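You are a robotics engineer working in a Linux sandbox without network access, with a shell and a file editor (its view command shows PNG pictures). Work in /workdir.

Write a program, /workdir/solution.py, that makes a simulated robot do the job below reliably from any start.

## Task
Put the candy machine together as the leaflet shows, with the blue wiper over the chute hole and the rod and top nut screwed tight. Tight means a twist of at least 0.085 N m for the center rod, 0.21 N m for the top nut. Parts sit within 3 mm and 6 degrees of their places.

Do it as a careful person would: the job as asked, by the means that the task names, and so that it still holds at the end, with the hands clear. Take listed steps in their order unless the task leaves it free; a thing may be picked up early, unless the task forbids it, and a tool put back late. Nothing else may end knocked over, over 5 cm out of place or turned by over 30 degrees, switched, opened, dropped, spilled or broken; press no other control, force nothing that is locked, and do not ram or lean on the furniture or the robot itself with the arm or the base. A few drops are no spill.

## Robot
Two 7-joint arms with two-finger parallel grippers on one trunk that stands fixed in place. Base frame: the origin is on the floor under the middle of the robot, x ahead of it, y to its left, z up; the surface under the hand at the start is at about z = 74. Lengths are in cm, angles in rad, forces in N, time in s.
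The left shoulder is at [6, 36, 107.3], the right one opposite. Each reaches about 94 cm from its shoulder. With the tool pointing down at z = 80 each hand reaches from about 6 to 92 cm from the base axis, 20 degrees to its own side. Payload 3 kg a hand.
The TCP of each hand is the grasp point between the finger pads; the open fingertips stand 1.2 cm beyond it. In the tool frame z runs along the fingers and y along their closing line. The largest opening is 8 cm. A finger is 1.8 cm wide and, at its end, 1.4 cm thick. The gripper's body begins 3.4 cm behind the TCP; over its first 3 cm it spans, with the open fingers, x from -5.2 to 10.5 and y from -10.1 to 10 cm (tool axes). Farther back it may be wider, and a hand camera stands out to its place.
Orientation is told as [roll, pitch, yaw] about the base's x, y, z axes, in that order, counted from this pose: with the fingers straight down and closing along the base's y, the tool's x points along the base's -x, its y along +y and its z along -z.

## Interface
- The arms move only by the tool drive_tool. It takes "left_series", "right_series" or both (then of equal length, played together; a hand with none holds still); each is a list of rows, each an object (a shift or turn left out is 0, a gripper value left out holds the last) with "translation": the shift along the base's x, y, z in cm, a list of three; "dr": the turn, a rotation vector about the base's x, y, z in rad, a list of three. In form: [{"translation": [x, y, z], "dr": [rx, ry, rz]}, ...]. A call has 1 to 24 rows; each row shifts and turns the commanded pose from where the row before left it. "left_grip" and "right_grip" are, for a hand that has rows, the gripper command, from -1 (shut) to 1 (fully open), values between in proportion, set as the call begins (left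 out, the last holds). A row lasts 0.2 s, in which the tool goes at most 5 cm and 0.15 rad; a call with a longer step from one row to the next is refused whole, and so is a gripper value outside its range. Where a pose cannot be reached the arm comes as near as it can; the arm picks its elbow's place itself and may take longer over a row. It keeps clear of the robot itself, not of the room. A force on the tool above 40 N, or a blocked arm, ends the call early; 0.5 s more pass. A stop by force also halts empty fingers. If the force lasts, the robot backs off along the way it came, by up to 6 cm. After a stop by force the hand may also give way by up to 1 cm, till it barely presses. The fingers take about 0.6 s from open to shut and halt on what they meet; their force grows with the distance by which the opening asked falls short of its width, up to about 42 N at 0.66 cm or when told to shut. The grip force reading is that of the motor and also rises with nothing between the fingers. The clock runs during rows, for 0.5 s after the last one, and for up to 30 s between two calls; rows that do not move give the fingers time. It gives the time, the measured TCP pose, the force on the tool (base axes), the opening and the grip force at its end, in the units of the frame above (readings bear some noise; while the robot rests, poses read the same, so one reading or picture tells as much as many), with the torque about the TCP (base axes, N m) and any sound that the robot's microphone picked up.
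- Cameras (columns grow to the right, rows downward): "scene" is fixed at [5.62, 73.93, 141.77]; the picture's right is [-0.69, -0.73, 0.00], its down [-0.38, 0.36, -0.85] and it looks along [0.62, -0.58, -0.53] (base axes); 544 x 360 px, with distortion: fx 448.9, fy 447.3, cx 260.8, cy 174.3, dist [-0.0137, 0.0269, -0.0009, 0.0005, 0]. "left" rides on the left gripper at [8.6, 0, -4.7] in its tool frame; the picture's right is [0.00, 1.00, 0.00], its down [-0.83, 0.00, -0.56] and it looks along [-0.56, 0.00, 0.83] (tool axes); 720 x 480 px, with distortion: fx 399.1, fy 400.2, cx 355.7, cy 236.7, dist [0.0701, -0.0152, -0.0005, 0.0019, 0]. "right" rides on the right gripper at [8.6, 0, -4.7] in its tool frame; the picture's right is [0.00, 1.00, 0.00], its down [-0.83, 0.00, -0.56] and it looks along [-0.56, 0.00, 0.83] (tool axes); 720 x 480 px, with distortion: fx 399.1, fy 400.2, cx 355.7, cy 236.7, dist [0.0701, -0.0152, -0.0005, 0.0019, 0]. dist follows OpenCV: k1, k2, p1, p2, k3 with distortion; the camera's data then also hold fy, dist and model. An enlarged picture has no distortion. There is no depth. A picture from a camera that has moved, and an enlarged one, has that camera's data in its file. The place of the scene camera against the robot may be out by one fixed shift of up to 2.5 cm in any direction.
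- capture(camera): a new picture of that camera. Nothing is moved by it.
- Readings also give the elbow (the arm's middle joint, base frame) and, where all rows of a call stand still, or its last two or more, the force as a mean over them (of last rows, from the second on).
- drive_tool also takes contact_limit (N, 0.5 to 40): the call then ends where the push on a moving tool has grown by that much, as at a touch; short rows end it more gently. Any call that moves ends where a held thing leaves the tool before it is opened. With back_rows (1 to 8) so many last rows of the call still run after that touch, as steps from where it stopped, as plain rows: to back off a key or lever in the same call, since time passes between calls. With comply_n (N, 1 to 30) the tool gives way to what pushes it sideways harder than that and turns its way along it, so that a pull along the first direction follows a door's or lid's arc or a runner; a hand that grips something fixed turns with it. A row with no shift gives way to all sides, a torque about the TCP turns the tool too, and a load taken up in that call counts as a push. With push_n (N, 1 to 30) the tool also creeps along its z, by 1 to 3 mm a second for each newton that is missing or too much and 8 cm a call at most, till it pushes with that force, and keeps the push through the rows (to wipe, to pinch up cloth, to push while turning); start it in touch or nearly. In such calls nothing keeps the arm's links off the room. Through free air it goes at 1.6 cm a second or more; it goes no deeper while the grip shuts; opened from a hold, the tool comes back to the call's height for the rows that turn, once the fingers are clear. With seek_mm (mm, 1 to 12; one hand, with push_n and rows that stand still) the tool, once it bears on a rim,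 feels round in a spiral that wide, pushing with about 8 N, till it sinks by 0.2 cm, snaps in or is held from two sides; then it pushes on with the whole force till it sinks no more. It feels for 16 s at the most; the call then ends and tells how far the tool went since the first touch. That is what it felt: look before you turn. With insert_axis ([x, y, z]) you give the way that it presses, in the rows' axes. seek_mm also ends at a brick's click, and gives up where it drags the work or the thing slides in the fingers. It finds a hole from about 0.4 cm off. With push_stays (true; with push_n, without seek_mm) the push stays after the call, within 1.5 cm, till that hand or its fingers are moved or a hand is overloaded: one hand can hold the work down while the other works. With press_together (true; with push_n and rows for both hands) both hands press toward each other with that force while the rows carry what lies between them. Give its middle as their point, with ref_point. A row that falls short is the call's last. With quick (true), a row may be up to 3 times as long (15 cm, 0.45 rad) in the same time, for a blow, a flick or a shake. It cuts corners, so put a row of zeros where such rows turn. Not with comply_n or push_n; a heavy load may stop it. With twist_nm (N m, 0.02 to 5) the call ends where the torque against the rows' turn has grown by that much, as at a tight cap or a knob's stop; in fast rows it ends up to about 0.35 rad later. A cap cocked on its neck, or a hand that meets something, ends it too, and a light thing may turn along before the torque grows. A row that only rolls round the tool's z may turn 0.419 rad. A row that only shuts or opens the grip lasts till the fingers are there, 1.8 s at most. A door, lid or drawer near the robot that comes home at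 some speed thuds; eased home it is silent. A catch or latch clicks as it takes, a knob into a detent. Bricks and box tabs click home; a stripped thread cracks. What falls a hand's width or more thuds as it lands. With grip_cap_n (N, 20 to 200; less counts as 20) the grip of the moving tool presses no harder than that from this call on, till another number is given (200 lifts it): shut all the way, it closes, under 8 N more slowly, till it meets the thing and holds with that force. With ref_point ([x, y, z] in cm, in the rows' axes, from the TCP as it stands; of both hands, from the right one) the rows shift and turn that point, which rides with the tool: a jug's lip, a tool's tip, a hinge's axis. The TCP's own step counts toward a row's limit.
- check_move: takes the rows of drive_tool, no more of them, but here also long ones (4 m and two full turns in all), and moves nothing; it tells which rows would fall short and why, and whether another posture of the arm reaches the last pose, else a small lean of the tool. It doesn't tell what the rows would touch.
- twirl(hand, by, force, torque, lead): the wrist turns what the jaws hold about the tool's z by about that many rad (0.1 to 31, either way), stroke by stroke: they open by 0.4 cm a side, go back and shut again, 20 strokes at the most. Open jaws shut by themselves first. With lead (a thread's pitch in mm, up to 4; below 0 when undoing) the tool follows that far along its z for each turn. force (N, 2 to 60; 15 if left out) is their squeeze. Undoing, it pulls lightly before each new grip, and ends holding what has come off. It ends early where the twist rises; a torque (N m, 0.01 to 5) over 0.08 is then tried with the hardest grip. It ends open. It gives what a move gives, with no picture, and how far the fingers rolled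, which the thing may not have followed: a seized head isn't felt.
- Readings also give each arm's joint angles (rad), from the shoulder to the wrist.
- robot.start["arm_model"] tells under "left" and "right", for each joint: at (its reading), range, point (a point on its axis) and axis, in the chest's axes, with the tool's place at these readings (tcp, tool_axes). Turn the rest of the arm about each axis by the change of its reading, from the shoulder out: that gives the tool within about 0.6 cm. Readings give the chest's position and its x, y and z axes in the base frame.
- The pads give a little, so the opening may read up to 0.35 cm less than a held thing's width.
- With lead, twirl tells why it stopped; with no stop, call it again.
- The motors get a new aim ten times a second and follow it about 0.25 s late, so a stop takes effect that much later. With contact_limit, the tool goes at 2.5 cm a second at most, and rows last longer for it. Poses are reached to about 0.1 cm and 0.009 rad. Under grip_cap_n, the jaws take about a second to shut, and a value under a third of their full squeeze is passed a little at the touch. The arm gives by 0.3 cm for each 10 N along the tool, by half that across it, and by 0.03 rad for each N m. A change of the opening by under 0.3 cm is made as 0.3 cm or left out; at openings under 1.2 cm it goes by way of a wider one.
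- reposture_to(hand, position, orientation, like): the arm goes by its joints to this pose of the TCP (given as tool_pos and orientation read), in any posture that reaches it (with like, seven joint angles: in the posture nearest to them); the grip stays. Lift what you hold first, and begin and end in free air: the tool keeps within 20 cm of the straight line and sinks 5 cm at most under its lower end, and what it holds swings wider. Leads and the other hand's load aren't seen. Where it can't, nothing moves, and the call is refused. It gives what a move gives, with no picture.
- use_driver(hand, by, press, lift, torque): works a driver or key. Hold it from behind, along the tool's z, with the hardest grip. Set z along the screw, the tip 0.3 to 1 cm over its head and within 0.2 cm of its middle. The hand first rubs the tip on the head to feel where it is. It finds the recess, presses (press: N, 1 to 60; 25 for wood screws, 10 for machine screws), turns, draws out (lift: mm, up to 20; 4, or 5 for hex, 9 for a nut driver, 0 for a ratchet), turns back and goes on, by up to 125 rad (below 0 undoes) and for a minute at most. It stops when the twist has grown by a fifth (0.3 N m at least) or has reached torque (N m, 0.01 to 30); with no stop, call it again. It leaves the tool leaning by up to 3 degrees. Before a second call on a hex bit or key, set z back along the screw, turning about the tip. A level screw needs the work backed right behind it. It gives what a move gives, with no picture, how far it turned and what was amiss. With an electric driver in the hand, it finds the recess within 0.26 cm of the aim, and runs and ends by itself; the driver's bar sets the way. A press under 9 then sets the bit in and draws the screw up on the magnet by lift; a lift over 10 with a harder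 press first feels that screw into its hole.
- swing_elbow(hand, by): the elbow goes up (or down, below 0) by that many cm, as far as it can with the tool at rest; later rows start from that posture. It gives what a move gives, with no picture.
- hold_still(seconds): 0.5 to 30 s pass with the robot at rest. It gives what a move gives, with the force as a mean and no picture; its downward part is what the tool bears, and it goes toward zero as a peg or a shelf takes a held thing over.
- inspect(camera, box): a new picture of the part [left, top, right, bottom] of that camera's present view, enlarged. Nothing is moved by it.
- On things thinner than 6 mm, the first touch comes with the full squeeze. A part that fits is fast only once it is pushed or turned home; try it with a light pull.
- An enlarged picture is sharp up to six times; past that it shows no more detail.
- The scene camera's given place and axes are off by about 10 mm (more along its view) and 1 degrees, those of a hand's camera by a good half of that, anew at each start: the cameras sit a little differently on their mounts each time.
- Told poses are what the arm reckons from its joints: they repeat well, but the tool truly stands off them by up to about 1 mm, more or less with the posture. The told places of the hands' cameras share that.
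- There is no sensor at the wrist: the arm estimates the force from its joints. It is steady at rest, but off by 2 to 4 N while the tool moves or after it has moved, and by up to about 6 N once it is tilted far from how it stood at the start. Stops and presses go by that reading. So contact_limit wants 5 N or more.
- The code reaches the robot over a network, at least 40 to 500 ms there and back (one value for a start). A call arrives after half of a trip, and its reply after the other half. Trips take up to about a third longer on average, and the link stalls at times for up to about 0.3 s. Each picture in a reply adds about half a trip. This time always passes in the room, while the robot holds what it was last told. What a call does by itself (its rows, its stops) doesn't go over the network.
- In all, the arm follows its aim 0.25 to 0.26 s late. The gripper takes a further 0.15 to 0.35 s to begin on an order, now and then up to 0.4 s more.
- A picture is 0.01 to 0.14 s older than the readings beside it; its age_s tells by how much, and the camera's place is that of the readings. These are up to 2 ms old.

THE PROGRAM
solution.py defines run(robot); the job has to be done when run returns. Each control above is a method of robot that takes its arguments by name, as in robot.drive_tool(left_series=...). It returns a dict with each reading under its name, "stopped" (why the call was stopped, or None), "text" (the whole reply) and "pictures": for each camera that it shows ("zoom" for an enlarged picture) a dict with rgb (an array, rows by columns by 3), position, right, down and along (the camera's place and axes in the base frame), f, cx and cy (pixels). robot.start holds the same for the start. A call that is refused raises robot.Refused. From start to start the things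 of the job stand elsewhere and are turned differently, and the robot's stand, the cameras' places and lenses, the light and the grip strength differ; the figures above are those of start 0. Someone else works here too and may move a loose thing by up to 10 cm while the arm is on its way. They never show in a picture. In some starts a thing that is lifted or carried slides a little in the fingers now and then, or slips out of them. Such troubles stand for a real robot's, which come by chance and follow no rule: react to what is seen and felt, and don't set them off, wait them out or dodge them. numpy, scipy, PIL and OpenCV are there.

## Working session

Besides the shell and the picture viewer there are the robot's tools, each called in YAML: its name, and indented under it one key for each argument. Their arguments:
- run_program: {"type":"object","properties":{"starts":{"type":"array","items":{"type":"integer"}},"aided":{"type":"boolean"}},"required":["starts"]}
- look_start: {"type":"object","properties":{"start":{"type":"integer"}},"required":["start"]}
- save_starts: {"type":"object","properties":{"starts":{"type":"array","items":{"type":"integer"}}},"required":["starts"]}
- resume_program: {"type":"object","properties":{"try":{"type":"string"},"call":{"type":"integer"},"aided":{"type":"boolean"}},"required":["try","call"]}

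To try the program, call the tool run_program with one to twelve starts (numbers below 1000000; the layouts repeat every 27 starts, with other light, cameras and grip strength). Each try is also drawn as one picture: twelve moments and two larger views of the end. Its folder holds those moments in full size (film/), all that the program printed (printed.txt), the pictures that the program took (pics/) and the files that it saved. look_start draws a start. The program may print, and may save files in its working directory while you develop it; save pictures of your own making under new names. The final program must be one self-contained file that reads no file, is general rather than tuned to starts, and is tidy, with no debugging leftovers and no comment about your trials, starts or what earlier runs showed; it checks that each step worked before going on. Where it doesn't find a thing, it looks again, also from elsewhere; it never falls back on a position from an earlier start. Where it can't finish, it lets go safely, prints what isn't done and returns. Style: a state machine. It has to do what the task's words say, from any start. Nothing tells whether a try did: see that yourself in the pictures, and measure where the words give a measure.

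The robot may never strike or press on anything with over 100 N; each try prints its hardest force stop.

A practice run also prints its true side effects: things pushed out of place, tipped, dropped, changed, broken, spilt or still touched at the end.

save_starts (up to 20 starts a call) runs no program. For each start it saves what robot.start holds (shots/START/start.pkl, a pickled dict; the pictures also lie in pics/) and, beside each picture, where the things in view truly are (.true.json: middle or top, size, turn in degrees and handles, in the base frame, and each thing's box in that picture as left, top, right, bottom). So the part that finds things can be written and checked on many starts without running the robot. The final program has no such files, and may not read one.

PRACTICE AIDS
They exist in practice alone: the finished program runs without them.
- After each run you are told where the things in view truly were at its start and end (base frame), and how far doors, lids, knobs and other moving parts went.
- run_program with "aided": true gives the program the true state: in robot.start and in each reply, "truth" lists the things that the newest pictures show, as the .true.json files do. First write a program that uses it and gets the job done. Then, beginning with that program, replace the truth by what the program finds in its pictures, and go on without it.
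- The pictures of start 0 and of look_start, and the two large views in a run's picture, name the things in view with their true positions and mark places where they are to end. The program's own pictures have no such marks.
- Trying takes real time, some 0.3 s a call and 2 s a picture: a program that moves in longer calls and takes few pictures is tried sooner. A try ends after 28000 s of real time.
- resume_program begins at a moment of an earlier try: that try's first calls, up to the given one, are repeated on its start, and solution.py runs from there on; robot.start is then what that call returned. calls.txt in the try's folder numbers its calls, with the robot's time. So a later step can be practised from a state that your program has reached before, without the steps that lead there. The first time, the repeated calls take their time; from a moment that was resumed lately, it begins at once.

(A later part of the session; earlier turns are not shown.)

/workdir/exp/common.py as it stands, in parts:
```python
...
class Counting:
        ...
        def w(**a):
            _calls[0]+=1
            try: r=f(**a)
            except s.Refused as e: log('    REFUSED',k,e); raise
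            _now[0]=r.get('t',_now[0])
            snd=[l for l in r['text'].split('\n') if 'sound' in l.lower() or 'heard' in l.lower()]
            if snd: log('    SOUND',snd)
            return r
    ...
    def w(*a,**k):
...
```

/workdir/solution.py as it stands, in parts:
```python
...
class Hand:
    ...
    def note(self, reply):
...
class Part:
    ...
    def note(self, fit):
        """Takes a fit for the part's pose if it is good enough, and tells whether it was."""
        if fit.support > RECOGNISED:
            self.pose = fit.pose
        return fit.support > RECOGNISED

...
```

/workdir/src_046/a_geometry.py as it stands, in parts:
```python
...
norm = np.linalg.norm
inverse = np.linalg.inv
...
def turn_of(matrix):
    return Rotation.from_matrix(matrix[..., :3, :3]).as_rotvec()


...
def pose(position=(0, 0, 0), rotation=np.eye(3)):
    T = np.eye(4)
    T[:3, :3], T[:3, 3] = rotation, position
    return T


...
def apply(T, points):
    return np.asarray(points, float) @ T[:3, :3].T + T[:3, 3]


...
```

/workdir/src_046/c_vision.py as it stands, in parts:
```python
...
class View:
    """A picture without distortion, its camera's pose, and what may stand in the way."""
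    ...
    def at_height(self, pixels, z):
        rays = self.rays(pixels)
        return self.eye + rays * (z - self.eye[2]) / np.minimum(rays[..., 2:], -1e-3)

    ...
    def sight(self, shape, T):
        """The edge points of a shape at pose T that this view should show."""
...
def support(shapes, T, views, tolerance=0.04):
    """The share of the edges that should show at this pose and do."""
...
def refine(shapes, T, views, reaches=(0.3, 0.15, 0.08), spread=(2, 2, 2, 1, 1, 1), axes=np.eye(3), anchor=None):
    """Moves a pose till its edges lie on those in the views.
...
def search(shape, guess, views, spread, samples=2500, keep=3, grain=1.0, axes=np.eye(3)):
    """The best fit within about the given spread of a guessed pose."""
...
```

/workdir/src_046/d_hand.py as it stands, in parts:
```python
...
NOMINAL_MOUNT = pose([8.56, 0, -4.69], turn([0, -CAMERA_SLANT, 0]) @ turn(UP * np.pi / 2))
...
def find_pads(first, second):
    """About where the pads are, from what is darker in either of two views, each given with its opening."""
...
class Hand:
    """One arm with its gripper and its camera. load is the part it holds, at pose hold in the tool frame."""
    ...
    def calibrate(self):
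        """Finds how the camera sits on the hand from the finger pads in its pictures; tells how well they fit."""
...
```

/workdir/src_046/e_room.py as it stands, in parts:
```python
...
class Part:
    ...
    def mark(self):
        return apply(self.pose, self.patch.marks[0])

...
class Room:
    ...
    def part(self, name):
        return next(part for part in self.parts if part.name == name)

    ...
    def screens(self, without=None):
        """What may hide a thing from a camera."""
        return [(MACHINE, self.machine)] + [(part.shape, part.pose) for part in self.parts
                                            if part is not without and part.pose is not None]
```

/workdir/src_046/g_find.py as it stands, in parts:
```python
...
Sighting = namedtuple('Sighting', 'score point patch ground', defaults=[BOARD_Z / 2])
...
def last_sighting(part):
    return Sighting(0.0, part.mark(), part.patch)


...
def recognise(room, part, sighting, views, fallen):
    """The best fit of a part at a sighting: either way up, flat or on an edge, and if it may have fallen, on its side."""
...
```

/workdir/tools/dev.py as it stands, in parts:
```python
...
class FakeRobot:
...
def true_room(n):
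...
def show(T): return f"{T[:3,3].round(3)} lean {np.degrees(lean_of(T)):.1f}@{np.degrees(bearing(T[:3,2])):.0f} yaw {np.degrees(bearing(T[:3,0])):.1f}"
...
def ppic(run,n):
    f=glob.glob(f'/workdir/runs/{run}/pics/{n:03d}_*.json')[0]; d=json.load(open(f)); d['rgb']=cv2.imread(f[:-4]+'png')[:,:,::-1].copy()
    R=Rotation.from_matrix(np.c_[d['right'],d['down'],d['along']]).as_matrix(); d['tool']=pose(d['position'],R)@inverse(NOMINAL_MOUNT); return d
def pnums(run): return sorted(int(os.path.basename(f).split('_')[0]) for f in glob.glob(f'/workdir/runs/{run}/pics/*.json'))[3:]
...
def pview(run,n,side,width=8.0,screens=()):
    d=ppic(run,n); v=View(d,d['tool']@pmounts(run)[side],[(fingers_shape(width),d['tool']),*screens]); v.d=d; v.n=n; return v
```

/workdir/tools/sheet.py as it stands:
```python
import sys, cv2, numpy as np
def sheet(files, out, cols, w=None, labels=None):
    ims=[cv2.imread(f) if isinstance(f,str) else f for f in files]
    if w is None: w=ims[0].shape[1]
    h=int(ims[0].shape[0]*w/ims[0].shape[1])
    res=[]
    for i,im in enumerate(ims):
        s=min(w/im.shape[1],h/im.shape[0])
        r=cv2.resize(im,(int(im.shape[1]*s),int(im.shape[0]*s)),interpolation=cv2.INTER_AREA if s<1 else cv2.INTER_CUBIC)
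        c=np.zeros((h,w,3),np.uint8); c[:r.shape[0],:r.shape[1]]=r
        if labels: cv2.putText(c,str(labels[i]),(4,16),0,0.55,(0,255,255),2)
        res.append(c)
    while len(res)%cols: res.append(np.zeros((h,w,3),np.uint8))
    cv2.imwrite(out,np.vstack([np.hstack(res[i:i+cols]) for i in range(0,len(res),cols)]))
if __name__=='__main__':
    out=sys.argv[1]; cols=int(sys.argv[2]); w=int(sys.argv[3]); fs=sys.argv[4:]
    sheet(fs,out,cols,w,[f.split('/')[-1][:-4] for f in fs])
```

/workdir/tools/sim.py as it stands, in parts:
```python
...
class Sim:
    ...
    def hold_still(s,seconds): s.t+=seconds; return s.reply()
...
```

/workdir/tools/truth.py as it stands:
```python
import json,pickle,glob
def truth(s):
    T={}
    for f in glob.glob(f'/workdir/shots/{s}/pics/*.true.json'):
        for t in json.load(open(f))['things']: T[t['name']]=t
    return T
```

View /tmp/o.png

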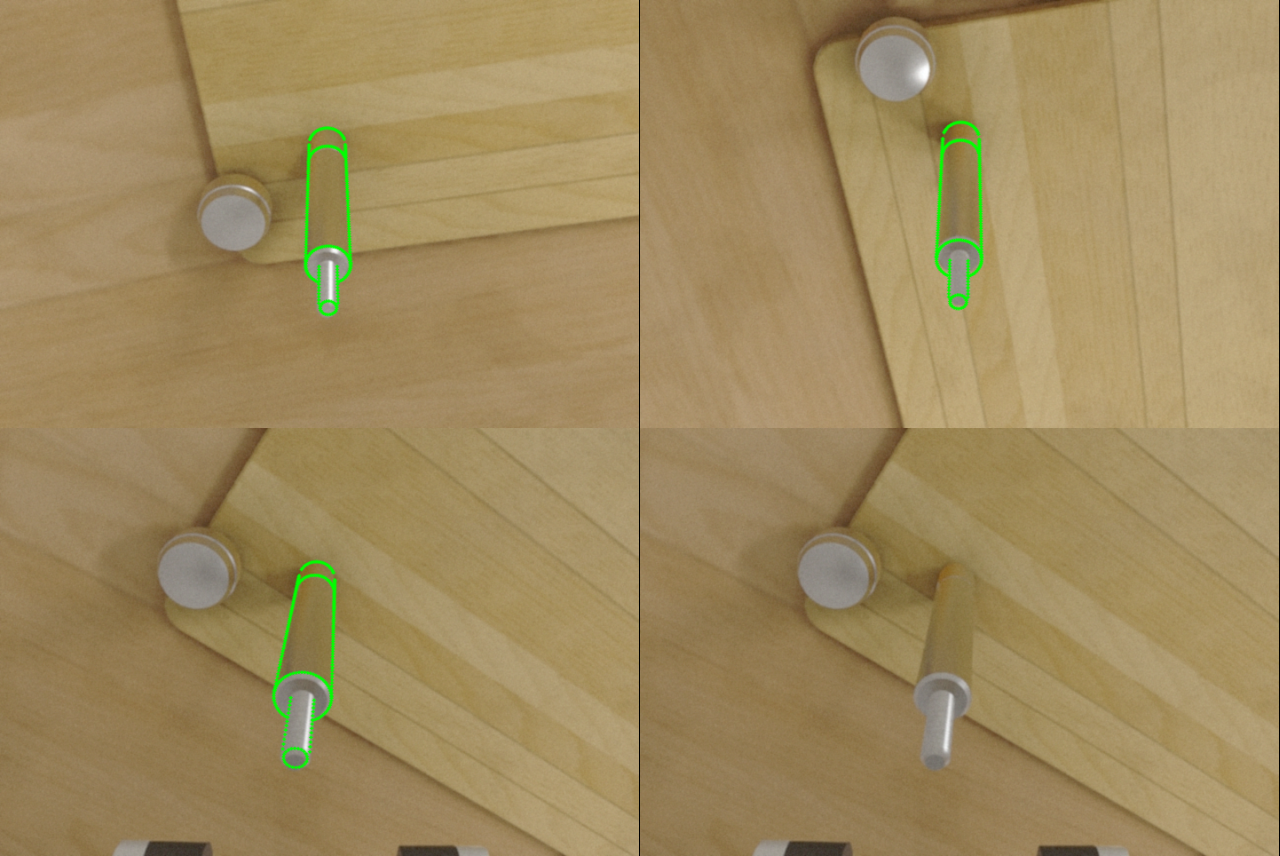

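```bash
cd /workdir && ls runs/046_start1000/pics | grep png | tr '\n' ' ' | sed 's/.png//g'; cat > /tmp/a.py <<'E'
from dev import *
run='046_start1000'
room=true_room(1); rod=room.part('rod')
for p in room.parts[:3]: p.pose=room.machine@p.seat
T=pose([35.4,-67.9,80.3-5.45])
for n in (466,500,534,568):
    V=[pview(run,k,'right',3.2,room.screens(rod)) for k in (n,n+4,n+10)]
    rod.pose=T
    f=recognise(room,rod,last_sighting(rod),V[:2],True); print(show(f.pose),f.support)
    g=refine(rod.shape,f.pose,V[2:],spread=(0.1, 0.1, 0.05, 0.02, 0.02, 0.05)); print('   ',show(g.pose),g.support, len(V[2].sight(rod.shape,g.pose).points), V[2].d.get('age_s'))
E
tools/py /tmp/a.py; sed -n 330,400p runs/046_start1000/calls.txt | tr '\n' ';'
```

```text
000_left 000_right 000_scene 006_left 009_left 013_zoom 016_zoom 020_zoom 021_zoom 027_right 030_right 034_zoom 037_zoom 041_zoom 042_zoom 046_left 051_right 055_right 057_zoom 062_zoom 067_right 072_right 077_right 084_right 089_zoom 094_zoom 099_zoom 104_zoom 109_zoom 116_zoom 123_zoom 128_zoom 135_zoom 142_zoom 149_zoom 154_zoom 161_zoom 168_zoom 173_zoom 177_zoom 182_zoom 186_zoom 191_zoom 195_zoom 204_zoom 213_zoom 220_zoom 222_zoom 224_zoom 236_zoom 238_zoom 240_zoom 244_right 249_right 253_right 257_right 261_zoom 265_zoom 272_zoom 276_zoom 281_zoom 285_zoom 291_zoom 300_zoom 305_zoom 308_zoom 310_zoom 321_zoom 323_zoom 325_zoom 331_zoom 340_zoom 345_zoom 347_zoom 349_zoom 357_zoom 363_zoom 365_zoom 367_zoom 373_zoom 379_right 381_zoom 385_zoom 389_right 393_right 397_zoom 402_zoom 407_zoom 413_right 415_zoom 419_zoom 424_right 428_right 432_zoom 436_zoom 441_zoom 448_right 450_zoom 454_zoom 458_right 462_right 466_zoom 470_zoom 476_zoom 482_right 484_zoom 488_zoom 492_right 496_right 500_zoom 504_zoom 510_zoom 516_right 518_zoom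 522_zoom 526_right 530_right 534_zoom 538_zoom 544_zoom 550_right 552_zoom 556_zoom 560_right 564_right 568_zoom 572_zoom 578_zoom 584_right 586_zoom 590_zoom 594_right 598_right 602_zoom 606_zoom 612_zoom 618_right 620_zoom 624_zoom 628_right 632_right 636_zoom 640_zoom 646_zoom 652_right 654_zoom 658_zoom 662_right 666_right 670_zoom 674_zoom 679_zoom 686_right 688_zoom 692_zoom 696_right 700_right 704_zoom 708_zoom 713_zoom [ 35.396 -67.816  74.934] lean 0.3@-6 yaw 2.7 0.6666007620471363
    [ 35.384 -67.84   74.918] lean 0.3@-10 yaw 2.7 0.6980763562783844 255 0.057
[ 35.417 -67.793  74.94 ] lean 0.3@-39 yaw 2.1 0.6685974488395026
    [ 35.396 -67.823  74.939] lean 0.3@-12 yaw 2.1 0.7135727170526646 255 0.043
[ 35.401 -67.8    74.893] lean 0.4@-13 yaw -0.1 0.6688330232490045
    [ 35.398 -67.832  74.892] lean 0.4@-20 yaw -0.1 0.7231365775326745 257 0.055
[ 35.416 -67.812  74.863] lean 0.3@-9 yaw 0.2 0.7066122522055429
    [ 35.401 -67.825  74.879] lean 0.3@-15 yaw 0.2 0.7156104685562916 258 0.051
330 620.5 s check_move;331 624.1 s drive_tool;332 625.2 s hold_still;333 625.3 s inspect;334 626.7 s drive_tool;335 629.8 s drive_tool;336 629.9 s check_move;337 632.7 s drive_tool;338 633.8 s hold_still;339 633.9 s capture;340 635.2 s hold_still;341 635.4 s inspect;342 637.4 s check_move;343 640.8 s drive_tool;344 641.9 s hold_still;345 642.0 s inspect;346 642.8 s check_move;347 646.0 s drive_tool;348 647.1 s hold_still;349 647.2 s capture;350 647.5 s check_move;351 652.2 s drive_tool;352 653.3 s hold_still;353 653.4 s capture;354 654.5 s check_move;355 655.8 s drive_tool;356 656.9 s hold_still;357 657.0 s inspect;358 657.4 s check_move;359 660.8 s drive_tool;360 662.0 s hold_still;361 662.1 s inspect;362 672.1 s drive_tool;363 672.2 s check_move;364 674.8 s drive_tool;365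 675.9 s hold_still;366 676.0 s inspect;367 677.5 s drive_tool;368 680.5 s drive_tool;369 680.6 s check_move;370 683.2 s drive_tool;371 684.3 s hold_still;372 684.5 s capture;373 685.7 s hold_still;374 685.8 s inspect;375 687.5 s check_move;376 690.9 s drive_tool;377 692.0 s hold_still;378 692.1 s inspect;379 692.9 s check_move;380 695.9 s drive_tool;381 697.0 s hold_still;382 697.1 s capture;383 697.4 s check_move;384 702.0 s drive_tool;385 703.1 s hold_still;386 703.2 s capture;387 704.2 s check_move;388 705.4 s drive_tool;389 706.5 s hold_still;390 706.6 s inspect;391 706.9 s check_move;392 710.3 s drive_tool;393 711.4 s hold_still;394 711.5 s inspect;395 721.0 s drive_tool;396 721.1 s check_move;397 723.5 s drive_tool;398 724.7 s hold_still;399 724.8 s inspect;400 726.2 s drive_tool;
```

```bash
cd /workdir/runs/046_start1000/pics && python ../../../tools/sheet.py /tmp/o.png 6 260 089_zoom.png 094_zoom.png 099_zoom.png 104_zoom.png 109_zoom.png 116_zoom.png 123_zoom.png 128_zoom.png 135_zoom.png 142_zoom.png 149_zoom.png 154_zoom.png 161_zoom.png 168_zoom.png 173_zoom.png 177_zoom.png 182_zoom.png 186_zoom.png 191_zoom.png 195_zoom.png 204_zoom.png 261_zoom.png 265_zoom.png 272_zoom.png 276_zoom.png 281_zoom.png 285_zoom.png 291_zoom.png 331_zoom.png 373_zoom.png 397_zoom.png 402_zoom.png 407_zoom.png 432_zoom.png 436_zoom.png 441_zoom.png
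```

```text
(no output)
```

View /tmp/o.png

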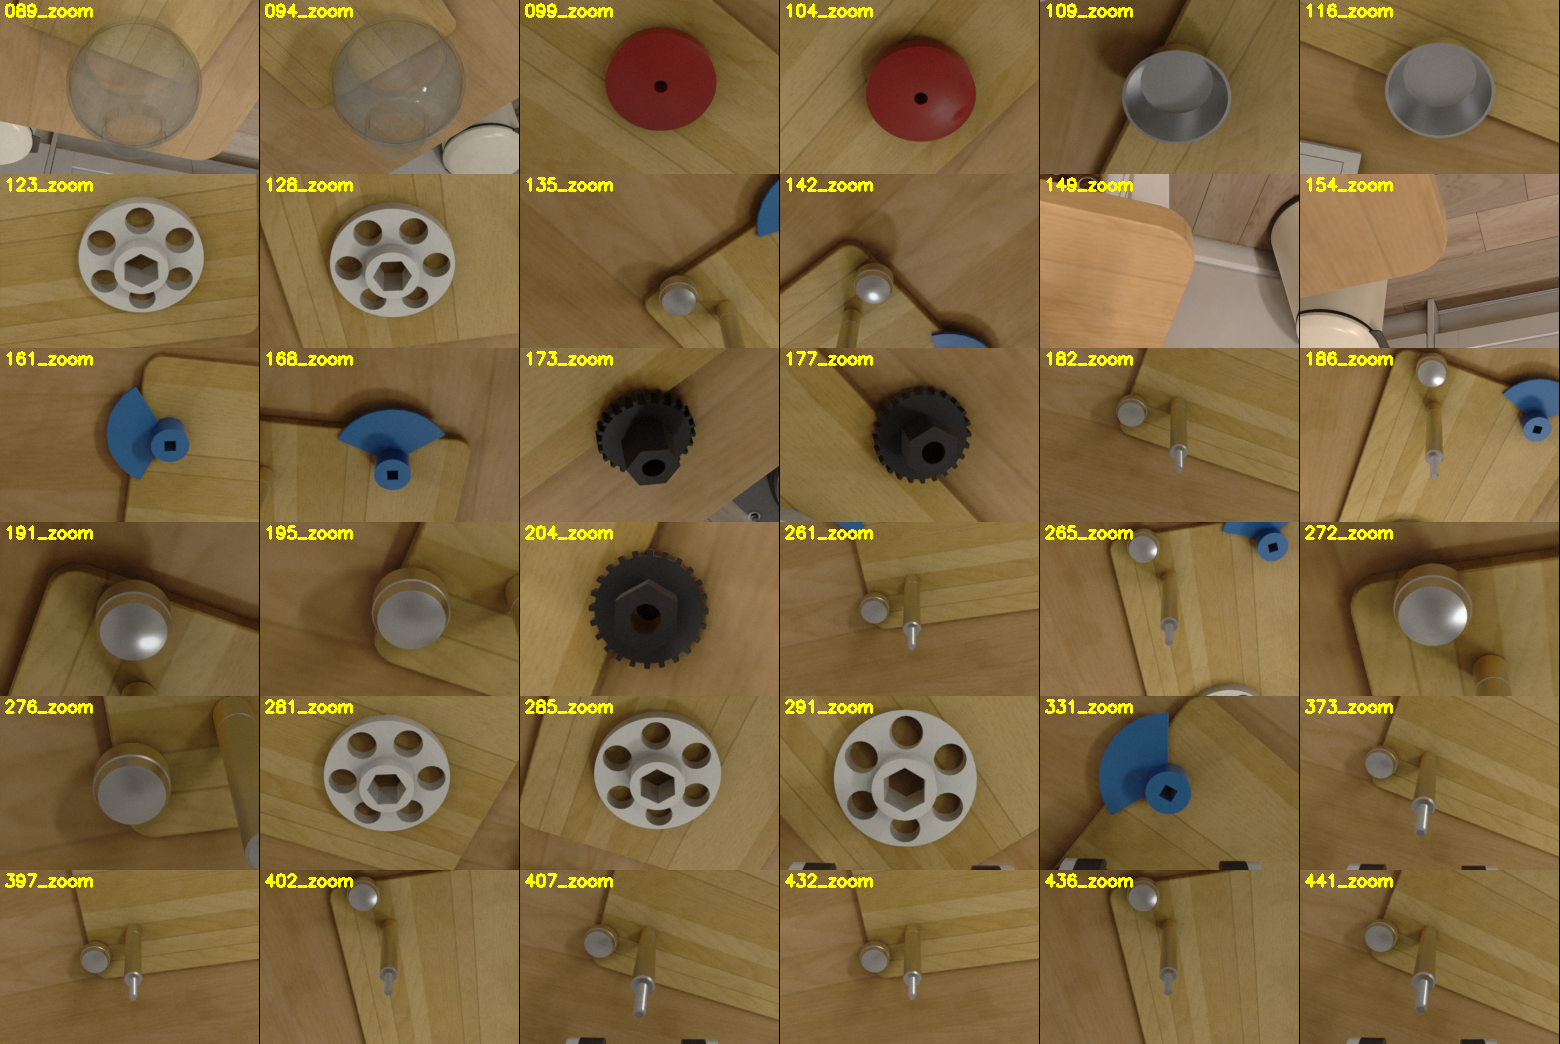

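```bash
cd /workdir && cat runs/046_start1000/pics/476_zoom.json; echo; cat runs/046_start1000/pics/458_right.json; echo;  cat > /tmp/a.py <<'E'
from dev import *
run='046_start1000'
room=true_room(1); w=room.part('wheel')
for n in (123,128,281,285): print(n, show(ppic(run,n)['tool']))
for ns in ((123,128),(281,285)):
    V=[pview(run,k,'right',8,room.screens(w)) for k in ns]
    # sighting: where both view axes meet
    p=V[0].at_height(V[0].centre,74+1.8); print(p, V[1].at_height(V[1].centre,74+1.8), w.mark())
    f=recognise(room,w,Sighting(0,p,w.patch),V,False); print(show(f.pose),f.support, support(w.shape,f.pose,V))
E
tools/py /tmp/a.py; cat exp/full.py; cat exp/common.py
```

```text
{"position": [29.28, -65.88, 94.87], "right": [0.2732, 0.9619, 0.0111], "down": [0.8787, -0.2543, 0.4041], "along": [0.3915, -0.1007, -0.9146], "f": 596.7, "cx": 385.9, "cy": 216.6, "age_s": 0.057}
{"position": [33.24, -79.72, 110.26], "right": [-0.9666, 0.2566, 0.0042], "down": [0.2427, 0.9084, 0.3405], "along": [0.0834, 0.33, -0.9403], "f": 399.1, "cx": 355.7, "cy": 236.7, "fy": 400.2, "dist": [0.0701, -0.0152, -0.0005, 0.0019, 0], "model": "radial", "age_s": 0.037}
123 [ 42.513 -48.313  97.662] lean 175.6@121 yaw 120.1
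128 [ 41.139 -57.631  97.688] lean 175.5@-151 yaw -150.2
281 [ 41.19  -50.507  97.749] lean 175.8@148 yaw 150.1
285 [ 44.67  -59.255  97.722] lean 175.7@-119 yaw -119.9
[ 46.371 -53.816  75.8  ] [ 46.637 -53.754  75.8  ] [ 46.9   -53.5    76.002]
[ 46.85  -53.425  74.936] lean 0.2@-35 yaw 3.3 0.9218530596780078 0.6180394368488248
[ 47.468 -53.354  75.8  ] [ 47.548 -53.078  75.8  ] [ 46.9   -53.5    76.002]
[ 46.842 -53.437  74.927] lean 0.1@-26 yaw 3.3 0.9241281251197554 0.6492250800672384

import pickle, time, functools, traceback, base64, zlib
np.set_printoptions(precision=3,suppress=True,linewidth=200)
_n=[0]; LOG=open('log.txt','w'); _depth=[0]; _room=[None]; _calls=[0]; _now=[0.0]; STATE=None
def log(*a): print(*a,file=LOG,flush=True)
class Counting:
    def __init__(s,robot): s._r=robot; s.start=robot.start; s.Refused=robot.Refused
    def __getattr__(s,k):
        f=getattr(s._r,k)
        def w(**a):
            _calls[0]+=1
            try: r=f(**a)
            except s.Refused as e: log('    REFUSED',k,e); raise
            _now[0]=r.get('t',_now[0])
            snd=[l for l in r['text'].split('\n') if 'sound' in l.lower() or 'heard' in l.lower()]
            if snd: log('    SOUND',snd)
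            return r
        return w
def keep(name,view,items=(),gamma=0.7):
    im=(255*(view.rgb[:,:,::-1]/255.)**gamma).astype(np.uint8).copy()
    for k,(shape,T) in enumerate(items):
        for u,v in view.project(apply(T,view.sight(shape,T).points)): cv2.circle(im,(int(u*16),int(v*16)),20,[(0,255,0),(255,0,255),(255,255,0),(0,255,255)][k%4],-1,cv2.LINE_AA,4)
    cv2.imwrite(f'k{view.n:03d}_{name}.jpg',im)
def show(T): return f"{T[:3,3].round(3)} lean {np.degrees(lean_of(T)):.1f}@{np.degrees(bearing(T[:3,2])):.0f} yaw {np.degrees(bearing(T[:3,0])):.1f}"
def _name(shape):
    if isinstance(shape,list): shape=shape[-1]
    if shape is MACHINE: return 'machine'
    if shape is FITTED_ROD: return 'fittedrod'
    for p in _room[0].parts:
        if p.shape is shape: return p.name
    return 'other'
def _vdump(v): return dict(png=cv2.imencode('.png',v.rgb)[1],f=v.f,cx=v.centre[0],cy=v.centre[1],camera=v.camera,**v.info)
def _vload(d,room):
    d=dict(d,rgb=cv2.imdecode(d['png'],1)); sh={p.name:p.shape for p in room.parts}; sh['machine']=MACHINE
    v=View(d,d['camera'],[(fingers_shape(d['width']),d['tool'])]+[(sh[k],T) for k,T in d['screens']])
    v.info={k:d[k] for k in ('wide','tool','width','side','screens','machine','poses','point','n')}; v.n=d['n']
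    if d['wide']: v.filled=cv2.morphologyEx((v.rgb.sum(-1)>0).astype(np.float32),cv2.MORPH_CLOSE,np.ones((5,5),np.uint8))
    return v
_look=Hand.look
def look(self,point=None,size=None,screens=()):
    v=_look(self,point,size,screens); _n[0]+=1; v.n=_n[0]
    v.info=dict(wide=point is None,tool=self.measured,width=self.width,side=self.side,n=v.n,
        screens=[(_name(s),T) for s,T in screens],machine=_room[0].machine,poses={p.name:p.pose for p in _room[0].parts},point=point)
    pickle.dump(_vdump(v),open(f'v{v.n:03d}.pkl','wb'))
    return v
Hand.look=look
def _fitlog(fn,isrec=False):
    @functools.wraps(fn)
    def w(*a,**k):
        _depth[0]+=1; t=time.process_time()
        try: fit=fn(*a,**k)
        finally: _depth[0]-=1
        if _depth[0]==0:
            shapes,guess,views=(a[1].shape,None,a[3]) if isrec else a[:3]
            if hasattr(views[0],'n'):
                d='' if guess is None or np.ndim(guess)!=2 else f'd {(fit.pose-guess)[:3,3].round(3)} r {np.degrees(turn_of(fit.pose@inverse(guess))).round(1)}'
                log(f'  {fn.__name__} {_name(shapes)} v{[v.n for v in views]} s={fit.support:.2f} {show(fit.pose)} {d} ({time.process_time()-t:.1f}s)')
                pickle.dump(dict(name=_name(shapes),fn=fn.__name__,guess=tuple(a[2])[:2] if isrec and a[2] is not None else guess,fit=fit.pose,support=fit.support,views=[v.n for v in views]),open(f'f{views[-1].n:03d}_{fn.__name__}.pkl','wb'))
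                for s,v in paired(shapes,views): keep(_name(s),v,[(s,fit.pose)])
        return fit
    return w
refine=_fitlog(refine); search=_fitlog(search); recognise=_fitlog(recognise,True); _ras=recognise_at_seat
def recognise_at_seat(room,part,views): return _fitlog(lambda r,p,x,v:_ras(r,p,v),True)(room,part,None,views)
search_among=_fitlog(search_among)
_drive=Hand.drive; _own=Hand.own_move
def _state(h): return f"c{_calls[0]} t={h.reply['t']:.0f} at {h.measured[:3,3].round(2)} w={h.width:.2f} g={h.reply[h.side+'_grip_force']:.0f} F={h.force.round(1)} M={h.torque.round(2)} e={h.outward*(h.elbow-h.shoulder)[1]:.0f}"
def drive(self,path,**k):
    r=_drive(self,path,**k)
    extra=[l for l in self.reply['text'].split('\n') if l and not l.startswith(('left','right','chest','t:','stopped'))]
    log(f'    {self.side[0]} drive{len(path)} {" ".join(f"{a}={b}" for a,b in k.items())} {_state(self)} off {(self.measured-path[-1])[:3,3].round(2)}',('STOP '+r if r else '')[:160].replace('the force on the tool changed by as much as was asked','TOUCH').split('; the commanded')[0],extra or '') if len(path) else 0
    return r
def own_move(self,control,**k):
    r=_own(self,control,**k); log(f'    {self.side[0]} {control} {k} {_state(self)} stopped={r["stopped"]} |',[l for l in r['text'].split('\n') if not l.startswith(('left','right','chest','t:'))]); return r
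Hand.drive=drive; Hand.own_move=own_move
def _steplog(cls,name):
    fn=getattr(cls,name)
    def w(self,*a,**k):
        log(' >',name,*[x.name for x in a if isinstance(x,Part)])
        r=fn(self,*a,**k)
        if name=='sight_seated': log('  SEAT',a[1].name,np.round(self.room.seat_error(a[1]),3))
        return r
    setattr(cls,name,w)
for _c in (Crew,Worker):
    for _m in list(vars(_c)):
        if callable(vars(_c)[_m]) and _m not in ('__init__','other','free_hands','wide_view','home','park','go','go_to_best','face','put_machine','close_views','empty_first','views_round','find_parts','sight_load','sight_machine','tool_over','clasp','stroke','look_at_machine'): _steplog(_c,_m)
_stroke=Worker.stroke
def stroke(self,hand,part,path,*a,**k):
    r=_stroke(self,hand,part,path,*a,**k); log(f'  TWIST {part.name} {len(path)-1} {r:.2f}'); return r
Worker.stroke=stroke
_go=Crew.go
def go(self,hand,target):
    r=_go(self,hand,target); ly=lean_and_yaw(target)
    log(f'    {hand.side[0]} go {r} {target[:3,3].round(1)} lean {np.degrees(norm(ly[0])):.0f} yaw {np.degrees(ly[1]):.0f} off {norm((hand.measured-target)[:3,3]):.2f} swing {np.degrees(hand.elbow_swing()):.0f} j={hand.joints.round(1)}'); return r
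Crew.go=go
_cal=Hand.calibrate
def calibrate(self):
    s=_cal(self); log('  cal',self.side,round(s,2),self.mount[:3,3]); return s
Hand.calibrate=calibrate
def _plain(x,job):
    if isinstance(x,Part): return ('@part',x.name)
    if isinstance(x,Hand): return ('@hand',x.side)
    if isinstance(x,View): return ('@view',x.n)
    if isinstance(x,Solid): return ('@solid',vars(x))
    if isinstance(x,State): return ('@state',x.name)
    if isinstance(x,Counter): return ('@counter',[(_plain(k,job),v) for k,v in x.items()])
    if isinstance(x,Option): return ('@option',[_plain(y,job) for y in x])
    if type(x) in (list,tuple): return type(x)(_plain(y,job) for y in x)
    return x
def _rich(x,job,views):
    if type(x) is tuple and x and isinstance(x[0],str) and x[0].startswith('@'):
        k,v=x
        if k=='@part': return job.room.part(v)
        if k=='@hand': return job.worker.hands[v=='right']
        if k=='@view': return _vload(views[v],job.room)
        if k=='@state': return State[v]
        if k=='@counter': return Counter({_rich(a,job,views):b for a,b in v})
        if k=='@option': return Option(*[_rich(y,job,views) for y in v])
        if k=='@solid': s=Solid.__new__(Solid); vars(s).update(v); return s
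    if type(x) in (list,tuple): return type(x)(_rich(y,job,views) for y in x)
    return x
_SKIP=('model','robot','worker','room','hands','parts','reply','shape','patch','lying','grip','thread','under','drums','stops','gate','name','turns')
def _objs(job): return [job,job.worker,job.room,*job.worker.hands,*job.room.parts]
def save_state(job,state):
    S=dict(state=state,calls=_calls[0],n=_n[0],objs=[{k:_plain(v,job) for k,v in vars(o).items() if k not in _SKIP} for o in _objs(job)],views=[v.n for v in job.worker.overview])
    pickle.dump(S,open(f's{_calls[0]:04d}_{state.lower()}_{job.part.name if job.part else ""}.state','wb'))
def _statelog(name):
    fn=getattr(Job,name)
    def w(self):
        _room[0]=self.room; save_state(self,name.upper())
        log(f'== {name.upper()} {self.part.name if self.part else ""} call {_calls[0]} t={_now[0]:.0f}')
        try: return fn(self)
        except (Trouble,self.robot.Refused) as e: log('!! TROUBLE',e); raise
        except Exception: log(traceback.format_exc()); raise
    setattr(Job,name,w)
for _s in State:
    if _s is not State.END: _statelog(_s.name.lower())
def resume(robot):
    r=robot.hold_still(seconds=0.5)
    S=min(pickle.loads(zlib.decompress(base64.b64decode(STATE))),key=lambda S:sum(norm(o['measured'][:3,3]-r[o['side']+'_tool_pos']) for o in S['objs'][3:5]))
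    robot.start=S['start']; job=Job(robot); _room[0]=job.room
    for o,d in zip(_objs(job),S['objs']): vars(o).update({k:_rich(v,job,S['views']) for k,v in d.items()})
    _calls[0]=S['calls']+1; _n[0]=S['n']
    for h in job.worker.hands: h.note(r)
    return job,State[S['state']]
def run(robot):
    robot=Counting(robot)
    if STATE is None:
        s=robot.start; pickle.dump({k:v for k,v in s.items() if k not in('pictures','truth')}|dict(pictures={c:{k:v for k,v in p.items() if k!='rgb'} for c,p in s['pictures'].items()}),open('start.state','wb'))
        Job(robot).run()
    else:
        job,state=resume(robot); pickle.dump(robot.start,open('start.state','wb')); job.run(state)
    log('END t',_now[0],'calls',_calls[0])
```

```bash
cd /workdir && grep -h "cal " runs/0[3-4]*/log.txt | awk '{print $3}' | sort -n | head -12 | tr '\n' ' '; grep -h -B8 "cal right" runs/034_start33[0-2]/log.txt | cut -c1-150 | head -12; cat > /tmp/a.py <<'E'
from dev import *
run='046_start1000'
P=[ppic(run,n) for n in pnums(run)[6:12]]
rng=np.random.default_rng(1)
for t in range(10):
    N=iter(P); h=Hand(FakeRobot(0),'right'); W=[]
    def fv(w,boxes):
        w=w+rng.normal()*0.04*(t>0); W.append(w); return [(w,View(next(N),NOMINAL_MOUNT)) for b in boxes]
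    h.finger_views=fv
    print(round(h.calibrate(),2),h.mount[:3,3],np.degrees(turn_of(h.mount@inverse(NOMINAL_MOUNT))),np.array(W), find_pads((W[0],View(P[0],NOMINAL_MOUNT)),(W[1],View(P[1],NOMINAL_MOUNT)))[:3,3])
E
tools/py /tmp/a.py
```

```text
0.81 0.83 0.84 0.84 0.86 0.87 0.87 0.87 0.87 0.88 0.88 0.88 0.96 [ 8.857  0.593 -4.199] [ 0.511  0.19  -0.803] [8.  1.2 1.2 4.  8. ] [-0.346 -0.674 -0.467]
0.93 [ 8.853  0.659 -4.212] [ 0.681  0.27  -0.53 ] [8.018 1.179 1.223 4.015 8.012] [-0.35  -0.663 -0.467]
0.96 [ 8.834  0.601 -4.197] [ 0.534  0.256 -0.763] [8.001 1.222 1.171 3.993 7.981] [-0.342 -0.672 -0.471]
0.96 [ 8.851  0.582 -4.185] [ 0.484  0.141 -0.844] [8.024 1.202 1.188 3.969 7.99 ] [-0.347 -0.663 -0.468]
0.82 [ 8.994  0.975 -3.929] [ 1.68  -1.577  1.075] [8.    1.189 1.252 4.04  7.892] [-0.335 -0.667 -0.474]
0.96 [ 8.86   0.583 -4.209] [ 0.483  0.233 -0.844] [7.924 1.193 1.183 4.009 8.009] [-0.277 -0.659 -0.505]
0.88 [ 8.878  0.562 -4.213] [ 0.424  0.191 -0.938] [8.085 1.156 1.185 4.082 8.026] [-0.403 -0.674 -0.439]
0.91 [ 8.861  0.548 -4.205] [ 0.391  0.206 -0.989] [8.027 1.179 1.134 4.007 8.004] [-0.343 -0.656 -0.472]
0.95 [ 8.852  0.569 -4.2  ] [ 0.446  0.21  -0.901] [7.951 1.173 1.197 3.962 7.996] [-0.329 -0.682 -0.479]
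0.94 [ 8.888  0.631 -4.201] [ 0.601  0.103 -0.65 ] [8.004 1.201 1.18  4.024 8.036] [-0.342 -0.667 -0.469]grep: runs/034_start33[0-2]/log.txt: No such file or directory
```

```bash
cd /workdir && cat > tools/bench_cal.py <<'E'
from dev import *
import multiprocessing as mp
runs=sorted(os.path.basename(d) for d in glob.glob('/workdir/runs/0*') if os.path.exists(d+'/pics/006_left.json') and int(os.path.basename(d)[:3])>=19)
seen=set(); R=[]
for r in runs[::-1]:
    s=r.split('start')[1]
    if s not in seen and len(pnums(r))>=12: seen.add(s); R.append(r)
def one(a):
    run,side=a
    P=[ppic(run,n) for n in (pnums(run)[6:12] if side=='right' else pnums(run)[:6])]
    rng=np.random.default_rng(1); out=[]
    for t in range(int(sys.argv[1])):
        N=iter(P); h=Hand(FakeRobot(0),side)
        def fv(w,boxes):
            w=w+rng.normal()*0.025*(t>0); return [(w,View(next(N),NOMINAL_MOUNT)) for b in boxes]
        h.finger_views=fv; t0=time.process_time()
        s=h.calibrate(); out.append((s,h.mount,time.process_time()-t0))
    return run,side,out
if __name__=='__main__':
    cv2.setNumThreads(0)
    with mp.Pool(2) as p: res=p.map(one,[(r,s) for r in R for s in ('left','right')])
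    pickle.dump(res,open(sys.argv[2],'wb'))
    bad=0;tot=0
    for run,side,out in res:
        best=max(out,key=lambda o:o[0]); far=[0,0,25]
        e=[norm(apply(o[1],far)-apply(best[1],far)) for o in out]; bad+=sum(x>0.2 for x in e); tot+=len(e)
        if max(e)>0.2 or best[0]<0.87: print(run,side,np.round([o[0] for o in out],2),np.round(e,2),best[1][:3,3],np.degrees(turn_of(best[1]@inverse(NOMINAL_MOUNT))).round(1))
    print(bad,'of',tot,'time',np.mean([o[2] for *_,out in res for o in out]))
E
time OMP_NUM_THREADS=1 OPENBLAS_NUM_THREADS=1 tools/py tools/bench_cal.py 6 /tmp/cal0.pkl
```

```text
046_start1010 left [0.96 0.96 0.93 0.92 0.87 0.94] [0.02 0.   0.06 0.18 0.27 0.05] [ 8.122  0.514 -3.791] [-0.7  0.1 -0.6]
046_start1010 right [0.87 0.86 0.87 0.86 0.76 0.87] [0.   0.04 0.02 0.01 0.34 0.  ] [ 8.249  0.293 -4.03 ] [-0.  -0.   0.8]
046_start1007 left [0.9  0.87 0.89 0.94 0.68 0.89] [0.15 0.18 0.14 0.   0.68 0.13] [ 8.328 -0.31  -4.004] [ 0.5  0.  -0.2]
046_start1007 right [0.93 0.92 0.93 0.93 0.82 0.93] [0.02 0.05 0.02 0.02 0.27 0.  ] [ 8.404  0.204 -4.978] [ 0.5  0.1 -0.2]
046_start1005 left [0.89 0.89 0.88 0.89 0.78 0.89] [0.   0.01 0.03 0.02 0.26 0.02] [ 8.311  0.088 -4.749] [-0.3  0.2 -0.3]
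046_start1004 left [0.96 0.94 0.96 0.96 0.84 0.96] [0.03 0.05 0.02 0.   0.48 0.02] [ 8.385  0.085 -3.671] [-0.2  0.1  0.4]
046_start1001 left [0.87 0.86 0.87 0.86 0.74 0.86] [0.   0.02 0.02 0.01 0.04 0.02] [ 8.359 -1.237 -4.44 ] [-0.6 -0.2 -0.4]
046_start1001 right [0.87 0.87 0.85 0.84 0.8  0.85] [0.02 0.   0.03 0.04 0.23 0.03] [ 7.861 -0.256 -4.917] [ 0.3  0.  -0.4]
046_start1000 right [0.96 0.94 0.96 0.96 0.84 0.96] [0.01 0.07 0.   0.   0.55 0.02] [ 8.85   0.582 -4.194] [ 0.5  0.2 -0.8]
034_start323 right [0.95 0.95 0.94 0.94 0.85 0.94] [0.   0.01 0.02 0.01 0.28 0.01] [ 8.688  0.341 -5.75 ] [-0.4 -0.   0.8]
034_start317 right [0.93 0.93 0.92 0.92 0.84 0.92] [0.02 0.   0.02 0.03 0.25 0.01] [ 9.233 -0.421 -5.282] [-0.8 -0.  -0.3]
034_start305 left [0.81 0.8  0.77 0.81 0.78 0.78] [0.06 0.1  0.08 0.   0.05 0.08] [ 8.286 -0.245 -4.813] [-0.1  0.3  0. ]
034_start305 right [0.89 0.88 0.9  0.9  0.76 0.9 ] [0.01 0.05 0.02 0.   0.21 0.01] [ 9.106 -0.056 -5.098] [-0.4  0.2 -0.3]
033_start320 left [0.9  0.89 0.9  0.9  0.78 0.9 ] [0.01 0.04 0.02 0.02 0.36 0.  ] [ 9.099  0.564 -4.778] [-0.6 -0.2 -0.3]
033_start312 left [0.91 0.9  0.91 0.9  0.78 0.91] [0.02 0.02 0.02 0.02 0.29 0.  ] [ 8.953  0.204 -5.111] [-0.2  0.2 -0.1]
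033_start312 right [0.91 0.89 0.91 0.91 0.8  0.91] [0.01 0.03 0.02 0.   0.33 0.02] [ 8.609 -0.604 -4.869] [0.1 0.8 0.1]
033_start303 left [0.93 0.92 0.94 0.94 0.84 0.94] [0.1  0.13 0.02 0.09 0.43 0.  ] [ 8.072  0.096 -3.133] [-0.3 -0.2 -0.3]
033_start303 right [0.89 0.87 0.91 0.92 0.76 0.91] [0.04 0.08 0.02 0.   0.34 0.04] [ 8.918 -0.209 -4.919] [-0.5 -0.6  0.3]
033_start300 left [0.84 0.81 0.86 0.88 0.73 0.86] [0.09 0.11 0.06 0.   0.53 0.06] [ 7.826 -0.054 -4.36 ] [ 0.3 -0.4 -0.2]
032_start211 left [0.89 0.89 0.89 0.89 0.79 0.89] [0.02 0.01 0.02 0.03 0.27 0.  ] [ 8.041  0.083 -4.848] [-0.4 -0.2 -0.3]
032_start211 right [0.89 0.89 0.88 0.88 0.8  0.88] [0.   0.01 0.03 0.04 0.28 0.01] [ 8.725 -0.441 -4.727] [ 0.2  0.4 -0.1]
032_start209 right [0.88 0.86 0.9  0.9  0.77 0.9 ] [0.03 0.06 0.02 0.   0.41 0.01] [ 8.022  0.7   -4.213] [ 0.   0.2 -0.2]
032_start206 left [0.96 0.95 0.96 0.96 0.83 0.96] [0.   0.04 0.01 0.02 0.51 0.02] [ 9.181  0.073 -4.294] [-0.1 -0.2  0.2]
032_start206 right [0.91 0.88 0.92 0.93 0.8  0.92] [0.06 0.11 0.11 0.   0.48 0.11] [ 8.675 -0.111 -4.245] [0.7 0.3 0.5]
032_start205 right [0.93 0.92 0.94 0.95 0.82 0.95] [0.03 0.05 0.01 0.   0.33 0.02] [ 9.441  0.261 -5.544] [ 0.1 -0.3  0.3]
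032_start204 left [0.9  0.9  0.89 0.89 0.8  0.89] [0.   0.01 0.03 0.01 0.27 0.03] [ 8.204 -0.098 -4.567] [-0.6  0.5  0.3]
032_start201 right [0.91 0.9  0.91 0.91 0.81 0.91] [0.01 0.03 0.02 0.   0.32 0.02] [ 8.838 -0.2   -5.152] [ 0.3 -0.3 -0. ]
032_start200 right [0.91 0.91 0.91 0.91 0.81 0.91] [0.   0.01 0.03 0.02 0.33 0.  ] [ 8.87  -0.821 -4.705] [ 0.1  0.6 -0.2]
031_start82 left [0.94 0.91 0.96 0.95 0.81 0.95] [0.29 0.32 0.   0.27 0.6  0.1 ] [ 8.124  0.14  -3.605] [ 0.1 -0.2 -0.4]
031_start82 right [0.89 0.86 0.9  0.92 0.77 0.91] [0.02 0.04 0.17 0.   0.31 0.03] [ 8.405 -0.024 -5.183] [-0.4 -0.3  0. ]
031_start5017 left [0.87 0.87 0.87 0.87 0.73 0.88] [0.02 0.03 0.01 0.02 0.35 0.  ] [ 8.045  0.494 -4.586] [ 0.2  0.2 -0.3]
031_start5012 left [0.91 0.9  0.91 0.91 0.78 0.91] [0.02 0.01 0.01 0.02 0.28 0.  ] [ 8.435  0.17  -4.766] [-0.2 -0.  -0.1]
031_start5012 right [0.94 0.95 0.93 0.92 0.89 0.91] [0.09 0.   0.06 0.11 0.21 0.18] [ 8.892  0.159 -3.711] [-0.1  0.1  0.3]
031_start102 left [0.87 0.87 0.86 0.87 0.77 0.87] [0.   0.03 0.02 0.02 0.34 0.02] [ 8.354  0.172 -4.519] [-0.4  0.6  0.5]
031_start102 right [0.96 0.94 0.96 0.96 0.83 0.96] [0.02 0.09 0.01 0.02 0.46 0.  ] [ 8.701  0.038 -3.991] [-0.4 -0.2  0.2]
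36 of 312 time 0.5486017181538464
real	1m35.679s
user	2m38.445s
sys	0m18.989s
```

```bash
cd /workdir && python - <<'E'
import glob,re
for f in sorted(glob.glob('runs/03[1-4]*/log.txt'))[:40]:
    L=open(f).read().split('== SURVEY')[0].split('\n')
    if 'PREPARE' not in L[0]: continue
    print(f[5:-8],' '.join((re.search(r'w=(\S+)',l).group(1) if '_grip=' in l else '|'+l.split()[2]+'|') for l in L if '_grip=' in l or 'cal ' in l))
E
cd runs/046_start1000/pics;  python ../../../tools/sheet.py /tmp/o.png 3 480 027_right.png 030_right.png 034_zoom.png 037_zoom.png 041_zoom.png 042_zoom.png; sed -n 18,42p ../calls.txt | tr '\n' ';'
```

```text
031_start102 8.00 1.19 1.19 4.00 8.00 |0.87| 8.00 1.19 1.19 4.00 8.00 |0.96|
031_start105 8.00 1.18 1.18 3.97 7.96 |0.93| 8.00 1.20 1.20 3.99 8.00 |0.92|
031_start106 8.01 1.23 1.23 4.03 8.01 |0.89| 8.01 1.23 1.23 4.03 8.01 |0.96|
031_start5006 7.99 1.22 1.22 4.00 7.99 |0.93| 7.99 1.19 1.19 4.00 7.99 |0.89|
031_start5012 8.01 1.20 1.20 4.00 8.01 |0.91| 8.01 1.23 1.23 4.03 8.01 |0.95|
031_start5017 8.00 1.20 1.20 4.00 8.00 |0.87| 8.00 1.22 1.22 4.01 8.00 |0.96|
031_start5022 8.00 1.20 1.20 4.00 8.00 |0.96| 8.00 1.22 1.22 4.02 8.00 |0.96|
031_start5024 8.00 1.20 1.20 3.99 8.00 |0.87| 8.00 1.20 1.20 3.99 7.98 |0.9|
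031_start5032 8.00 1.20 1.20 4.00 8.00 |0.95| 8.00 1.17 1.17 3.98 7.98 |0.91|
031_start82 8.00 1.18 1.18 3.97 7.98 |0.96| 8.00 1.15 1.15 3.97 7.96 |0.94|
031_start86 7.99 1.22 1.22 4.05 7.99 |0.94| 7.99 1.22 1.22 4.05 7.99 |0.92|
031_start99 8.00 1.16 1.16 3.95 7.96 |0.94| 8.00 1.18 1.18 3.97 7.98 |0.93|
032_start200 8.00 1.22 1.22 4.03 8.00 |0.94| 8.00 1.22 1.22 4.00 8.00 |0.9|
032_start201 8.00 1.20 1.20 4.00 8.00 |0.9| 8.00 1.20 1.20 4.00 8.00 |0.91|
032_start202 8.01 1.22 1.22 4.00 8.01 |0.84| 8.01 1.25 1.25 4.03 8.01 |0.89|
032_start203 7.99 1.18 1.18 4.00 7.99 |0.89| 7.99 1.26 1.26 4.03 7.99 |0.88|
032_start204 8.01 1.20 1.20 4.02 8.01 |0.9| 8.01 1.20 1.20 3.99 7.98 |0.88|
032_start205 8.00 1.25 1.25 4.03 8.00 |0.92| 8.00 1.18 1.18 4.00 8.00 |0.95|
032_start206 8.01 1.20 1.20 4.00 8.01 |0.96| 8.01 1.17 1.17 3.95 7.96 |0.94|
032_start207 8.00 1.25 1.25 4.02 8.00 |0.92| 8.00 1.21 1.21 4.02 8.00 |0.89|
032_start208 8.00 1.17 1.17 3.98 8.00 |0.81| 8.00 1.17 1.17 3.98 7.96 |0.84|
032_start209 8.00 1.16 1.16 3.96 7.96 |0.9| 8.00 1.20 1.20 3.99 8.00 |0.89|
032_start210 8.00 1.19 1.19 3.98 7.98 |0.93| 8.00 1.24 1.24 4.04 8.00 |0.92|
032_start211 7.99 1.19 1.19 4.00 7.99 |0.89| 7.99 1.22 1.22 4.02 7.99 |0.88|
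034_start301 8.00 1.19 1.19 3.99 7.99 |0.87| 8.00 1.18 1.18 3.98 7.97 |0.91|
034_start305 7.99 1.25 1.25 3.96 7.95 |0.89| 7.99 1.19 1.19 3.99 7.99 |0.9|
034_start310 8.00 1.25 1.25 4.03 8.00 |0.83| 8.00 1.18 1.18 3.97 7.97 |0.91|
034_start311 8.00 1.17 1.17 3.97 7.97 |0.92| 8.00 1.24 1.24 4.04 8.00 |0.91|
034_start317 8.01 1.21 1.21 4.00 8.01 |0.93| 8.01 1.21 1.21 4.00 8.01 |0.93|
034_start323 8.01 1.19 1.19 4.00 7.99 |0.92| 8.01 1.21 1.21 4.01 8.01 |0.95|
034_start328 7.99 1.22 1.22 4.03 7.99 |0.92| 7.99 1.22 1.22 4.03 7.99 |0.88|
034_start336 7.99 1.18 1.18 3.98 7.97 |0.89| 7.99 1.16 1.16 3.96 7.97 |0.86|
18 17.5 s inspect;19 19.1 s drive_tool;20 20.9 s drive_tool;21 21.7 s drive_tool;22 22.8 s hold_still;23 22.9 s capture;24 24.8 s drive_tool;25 25.9 s hold_still;26 26.0 s capture;27 27.3 s drive_tool;28 28.4 s hold_still;29 28.5 s inspect;30 30.0 s drive_tool;31 31.1 s hold_still;32 31.2 s inspect;33 32.5 s drive_tool;34 33.6 s hold_still;35 33.7 s inspect;36 33.9 s inspect;37 34.3 s check_move;38 35.3 s drive_tool;39 36.4 s hold_still;40 36.5 s capture;41 36.9 s check_move;42 37.9 s drive_tool;
```

View /tmp/o.png

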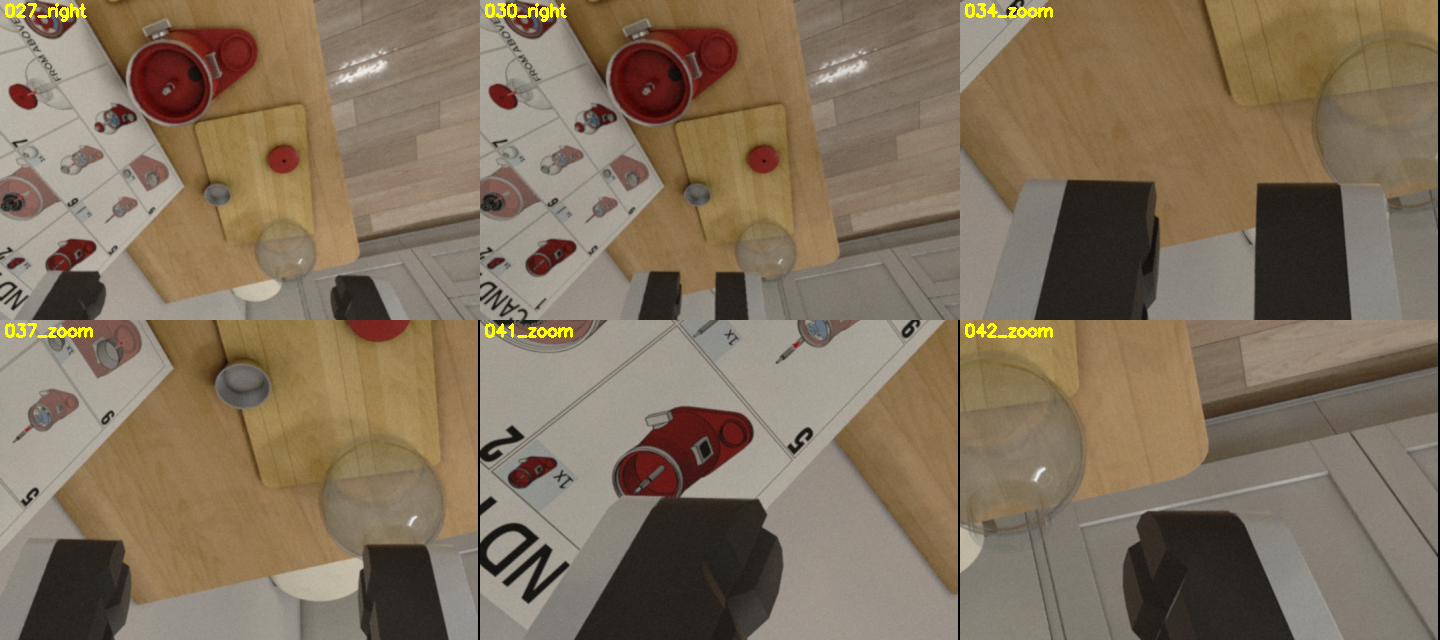

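```bash
cd /workdir && cat > exp/cal.py <<'E'
def run(robot):
    import pickle
    np.set_printoptions(precision=3,suppress=True,linewidth=200)
    r=robot.hold_still(seconds=0.5)
    h=Hand.__new__(Hand); h.robot=robot; h.side='right'; h.load=None; h.mount=NOMINAL_MOUNT
    h.lens=dict(f=399.1,cx=355.7,cy=236.7); h.note(r); h.pose=h.measured
    fv=h.finger_views
    def w(a,b):
        v=fv(a,b); print(v[0][0]); return v
    h.finger_views=w
    for k in range(3):
        print(h.calibrate(),h.mount[:3,3],np.degrees(turn_of(h.mount@inverse(NOMINAL_MOUNT))))
E
cat src/*.py exp/cal.py > solution.py
```

```text
(no output)
```

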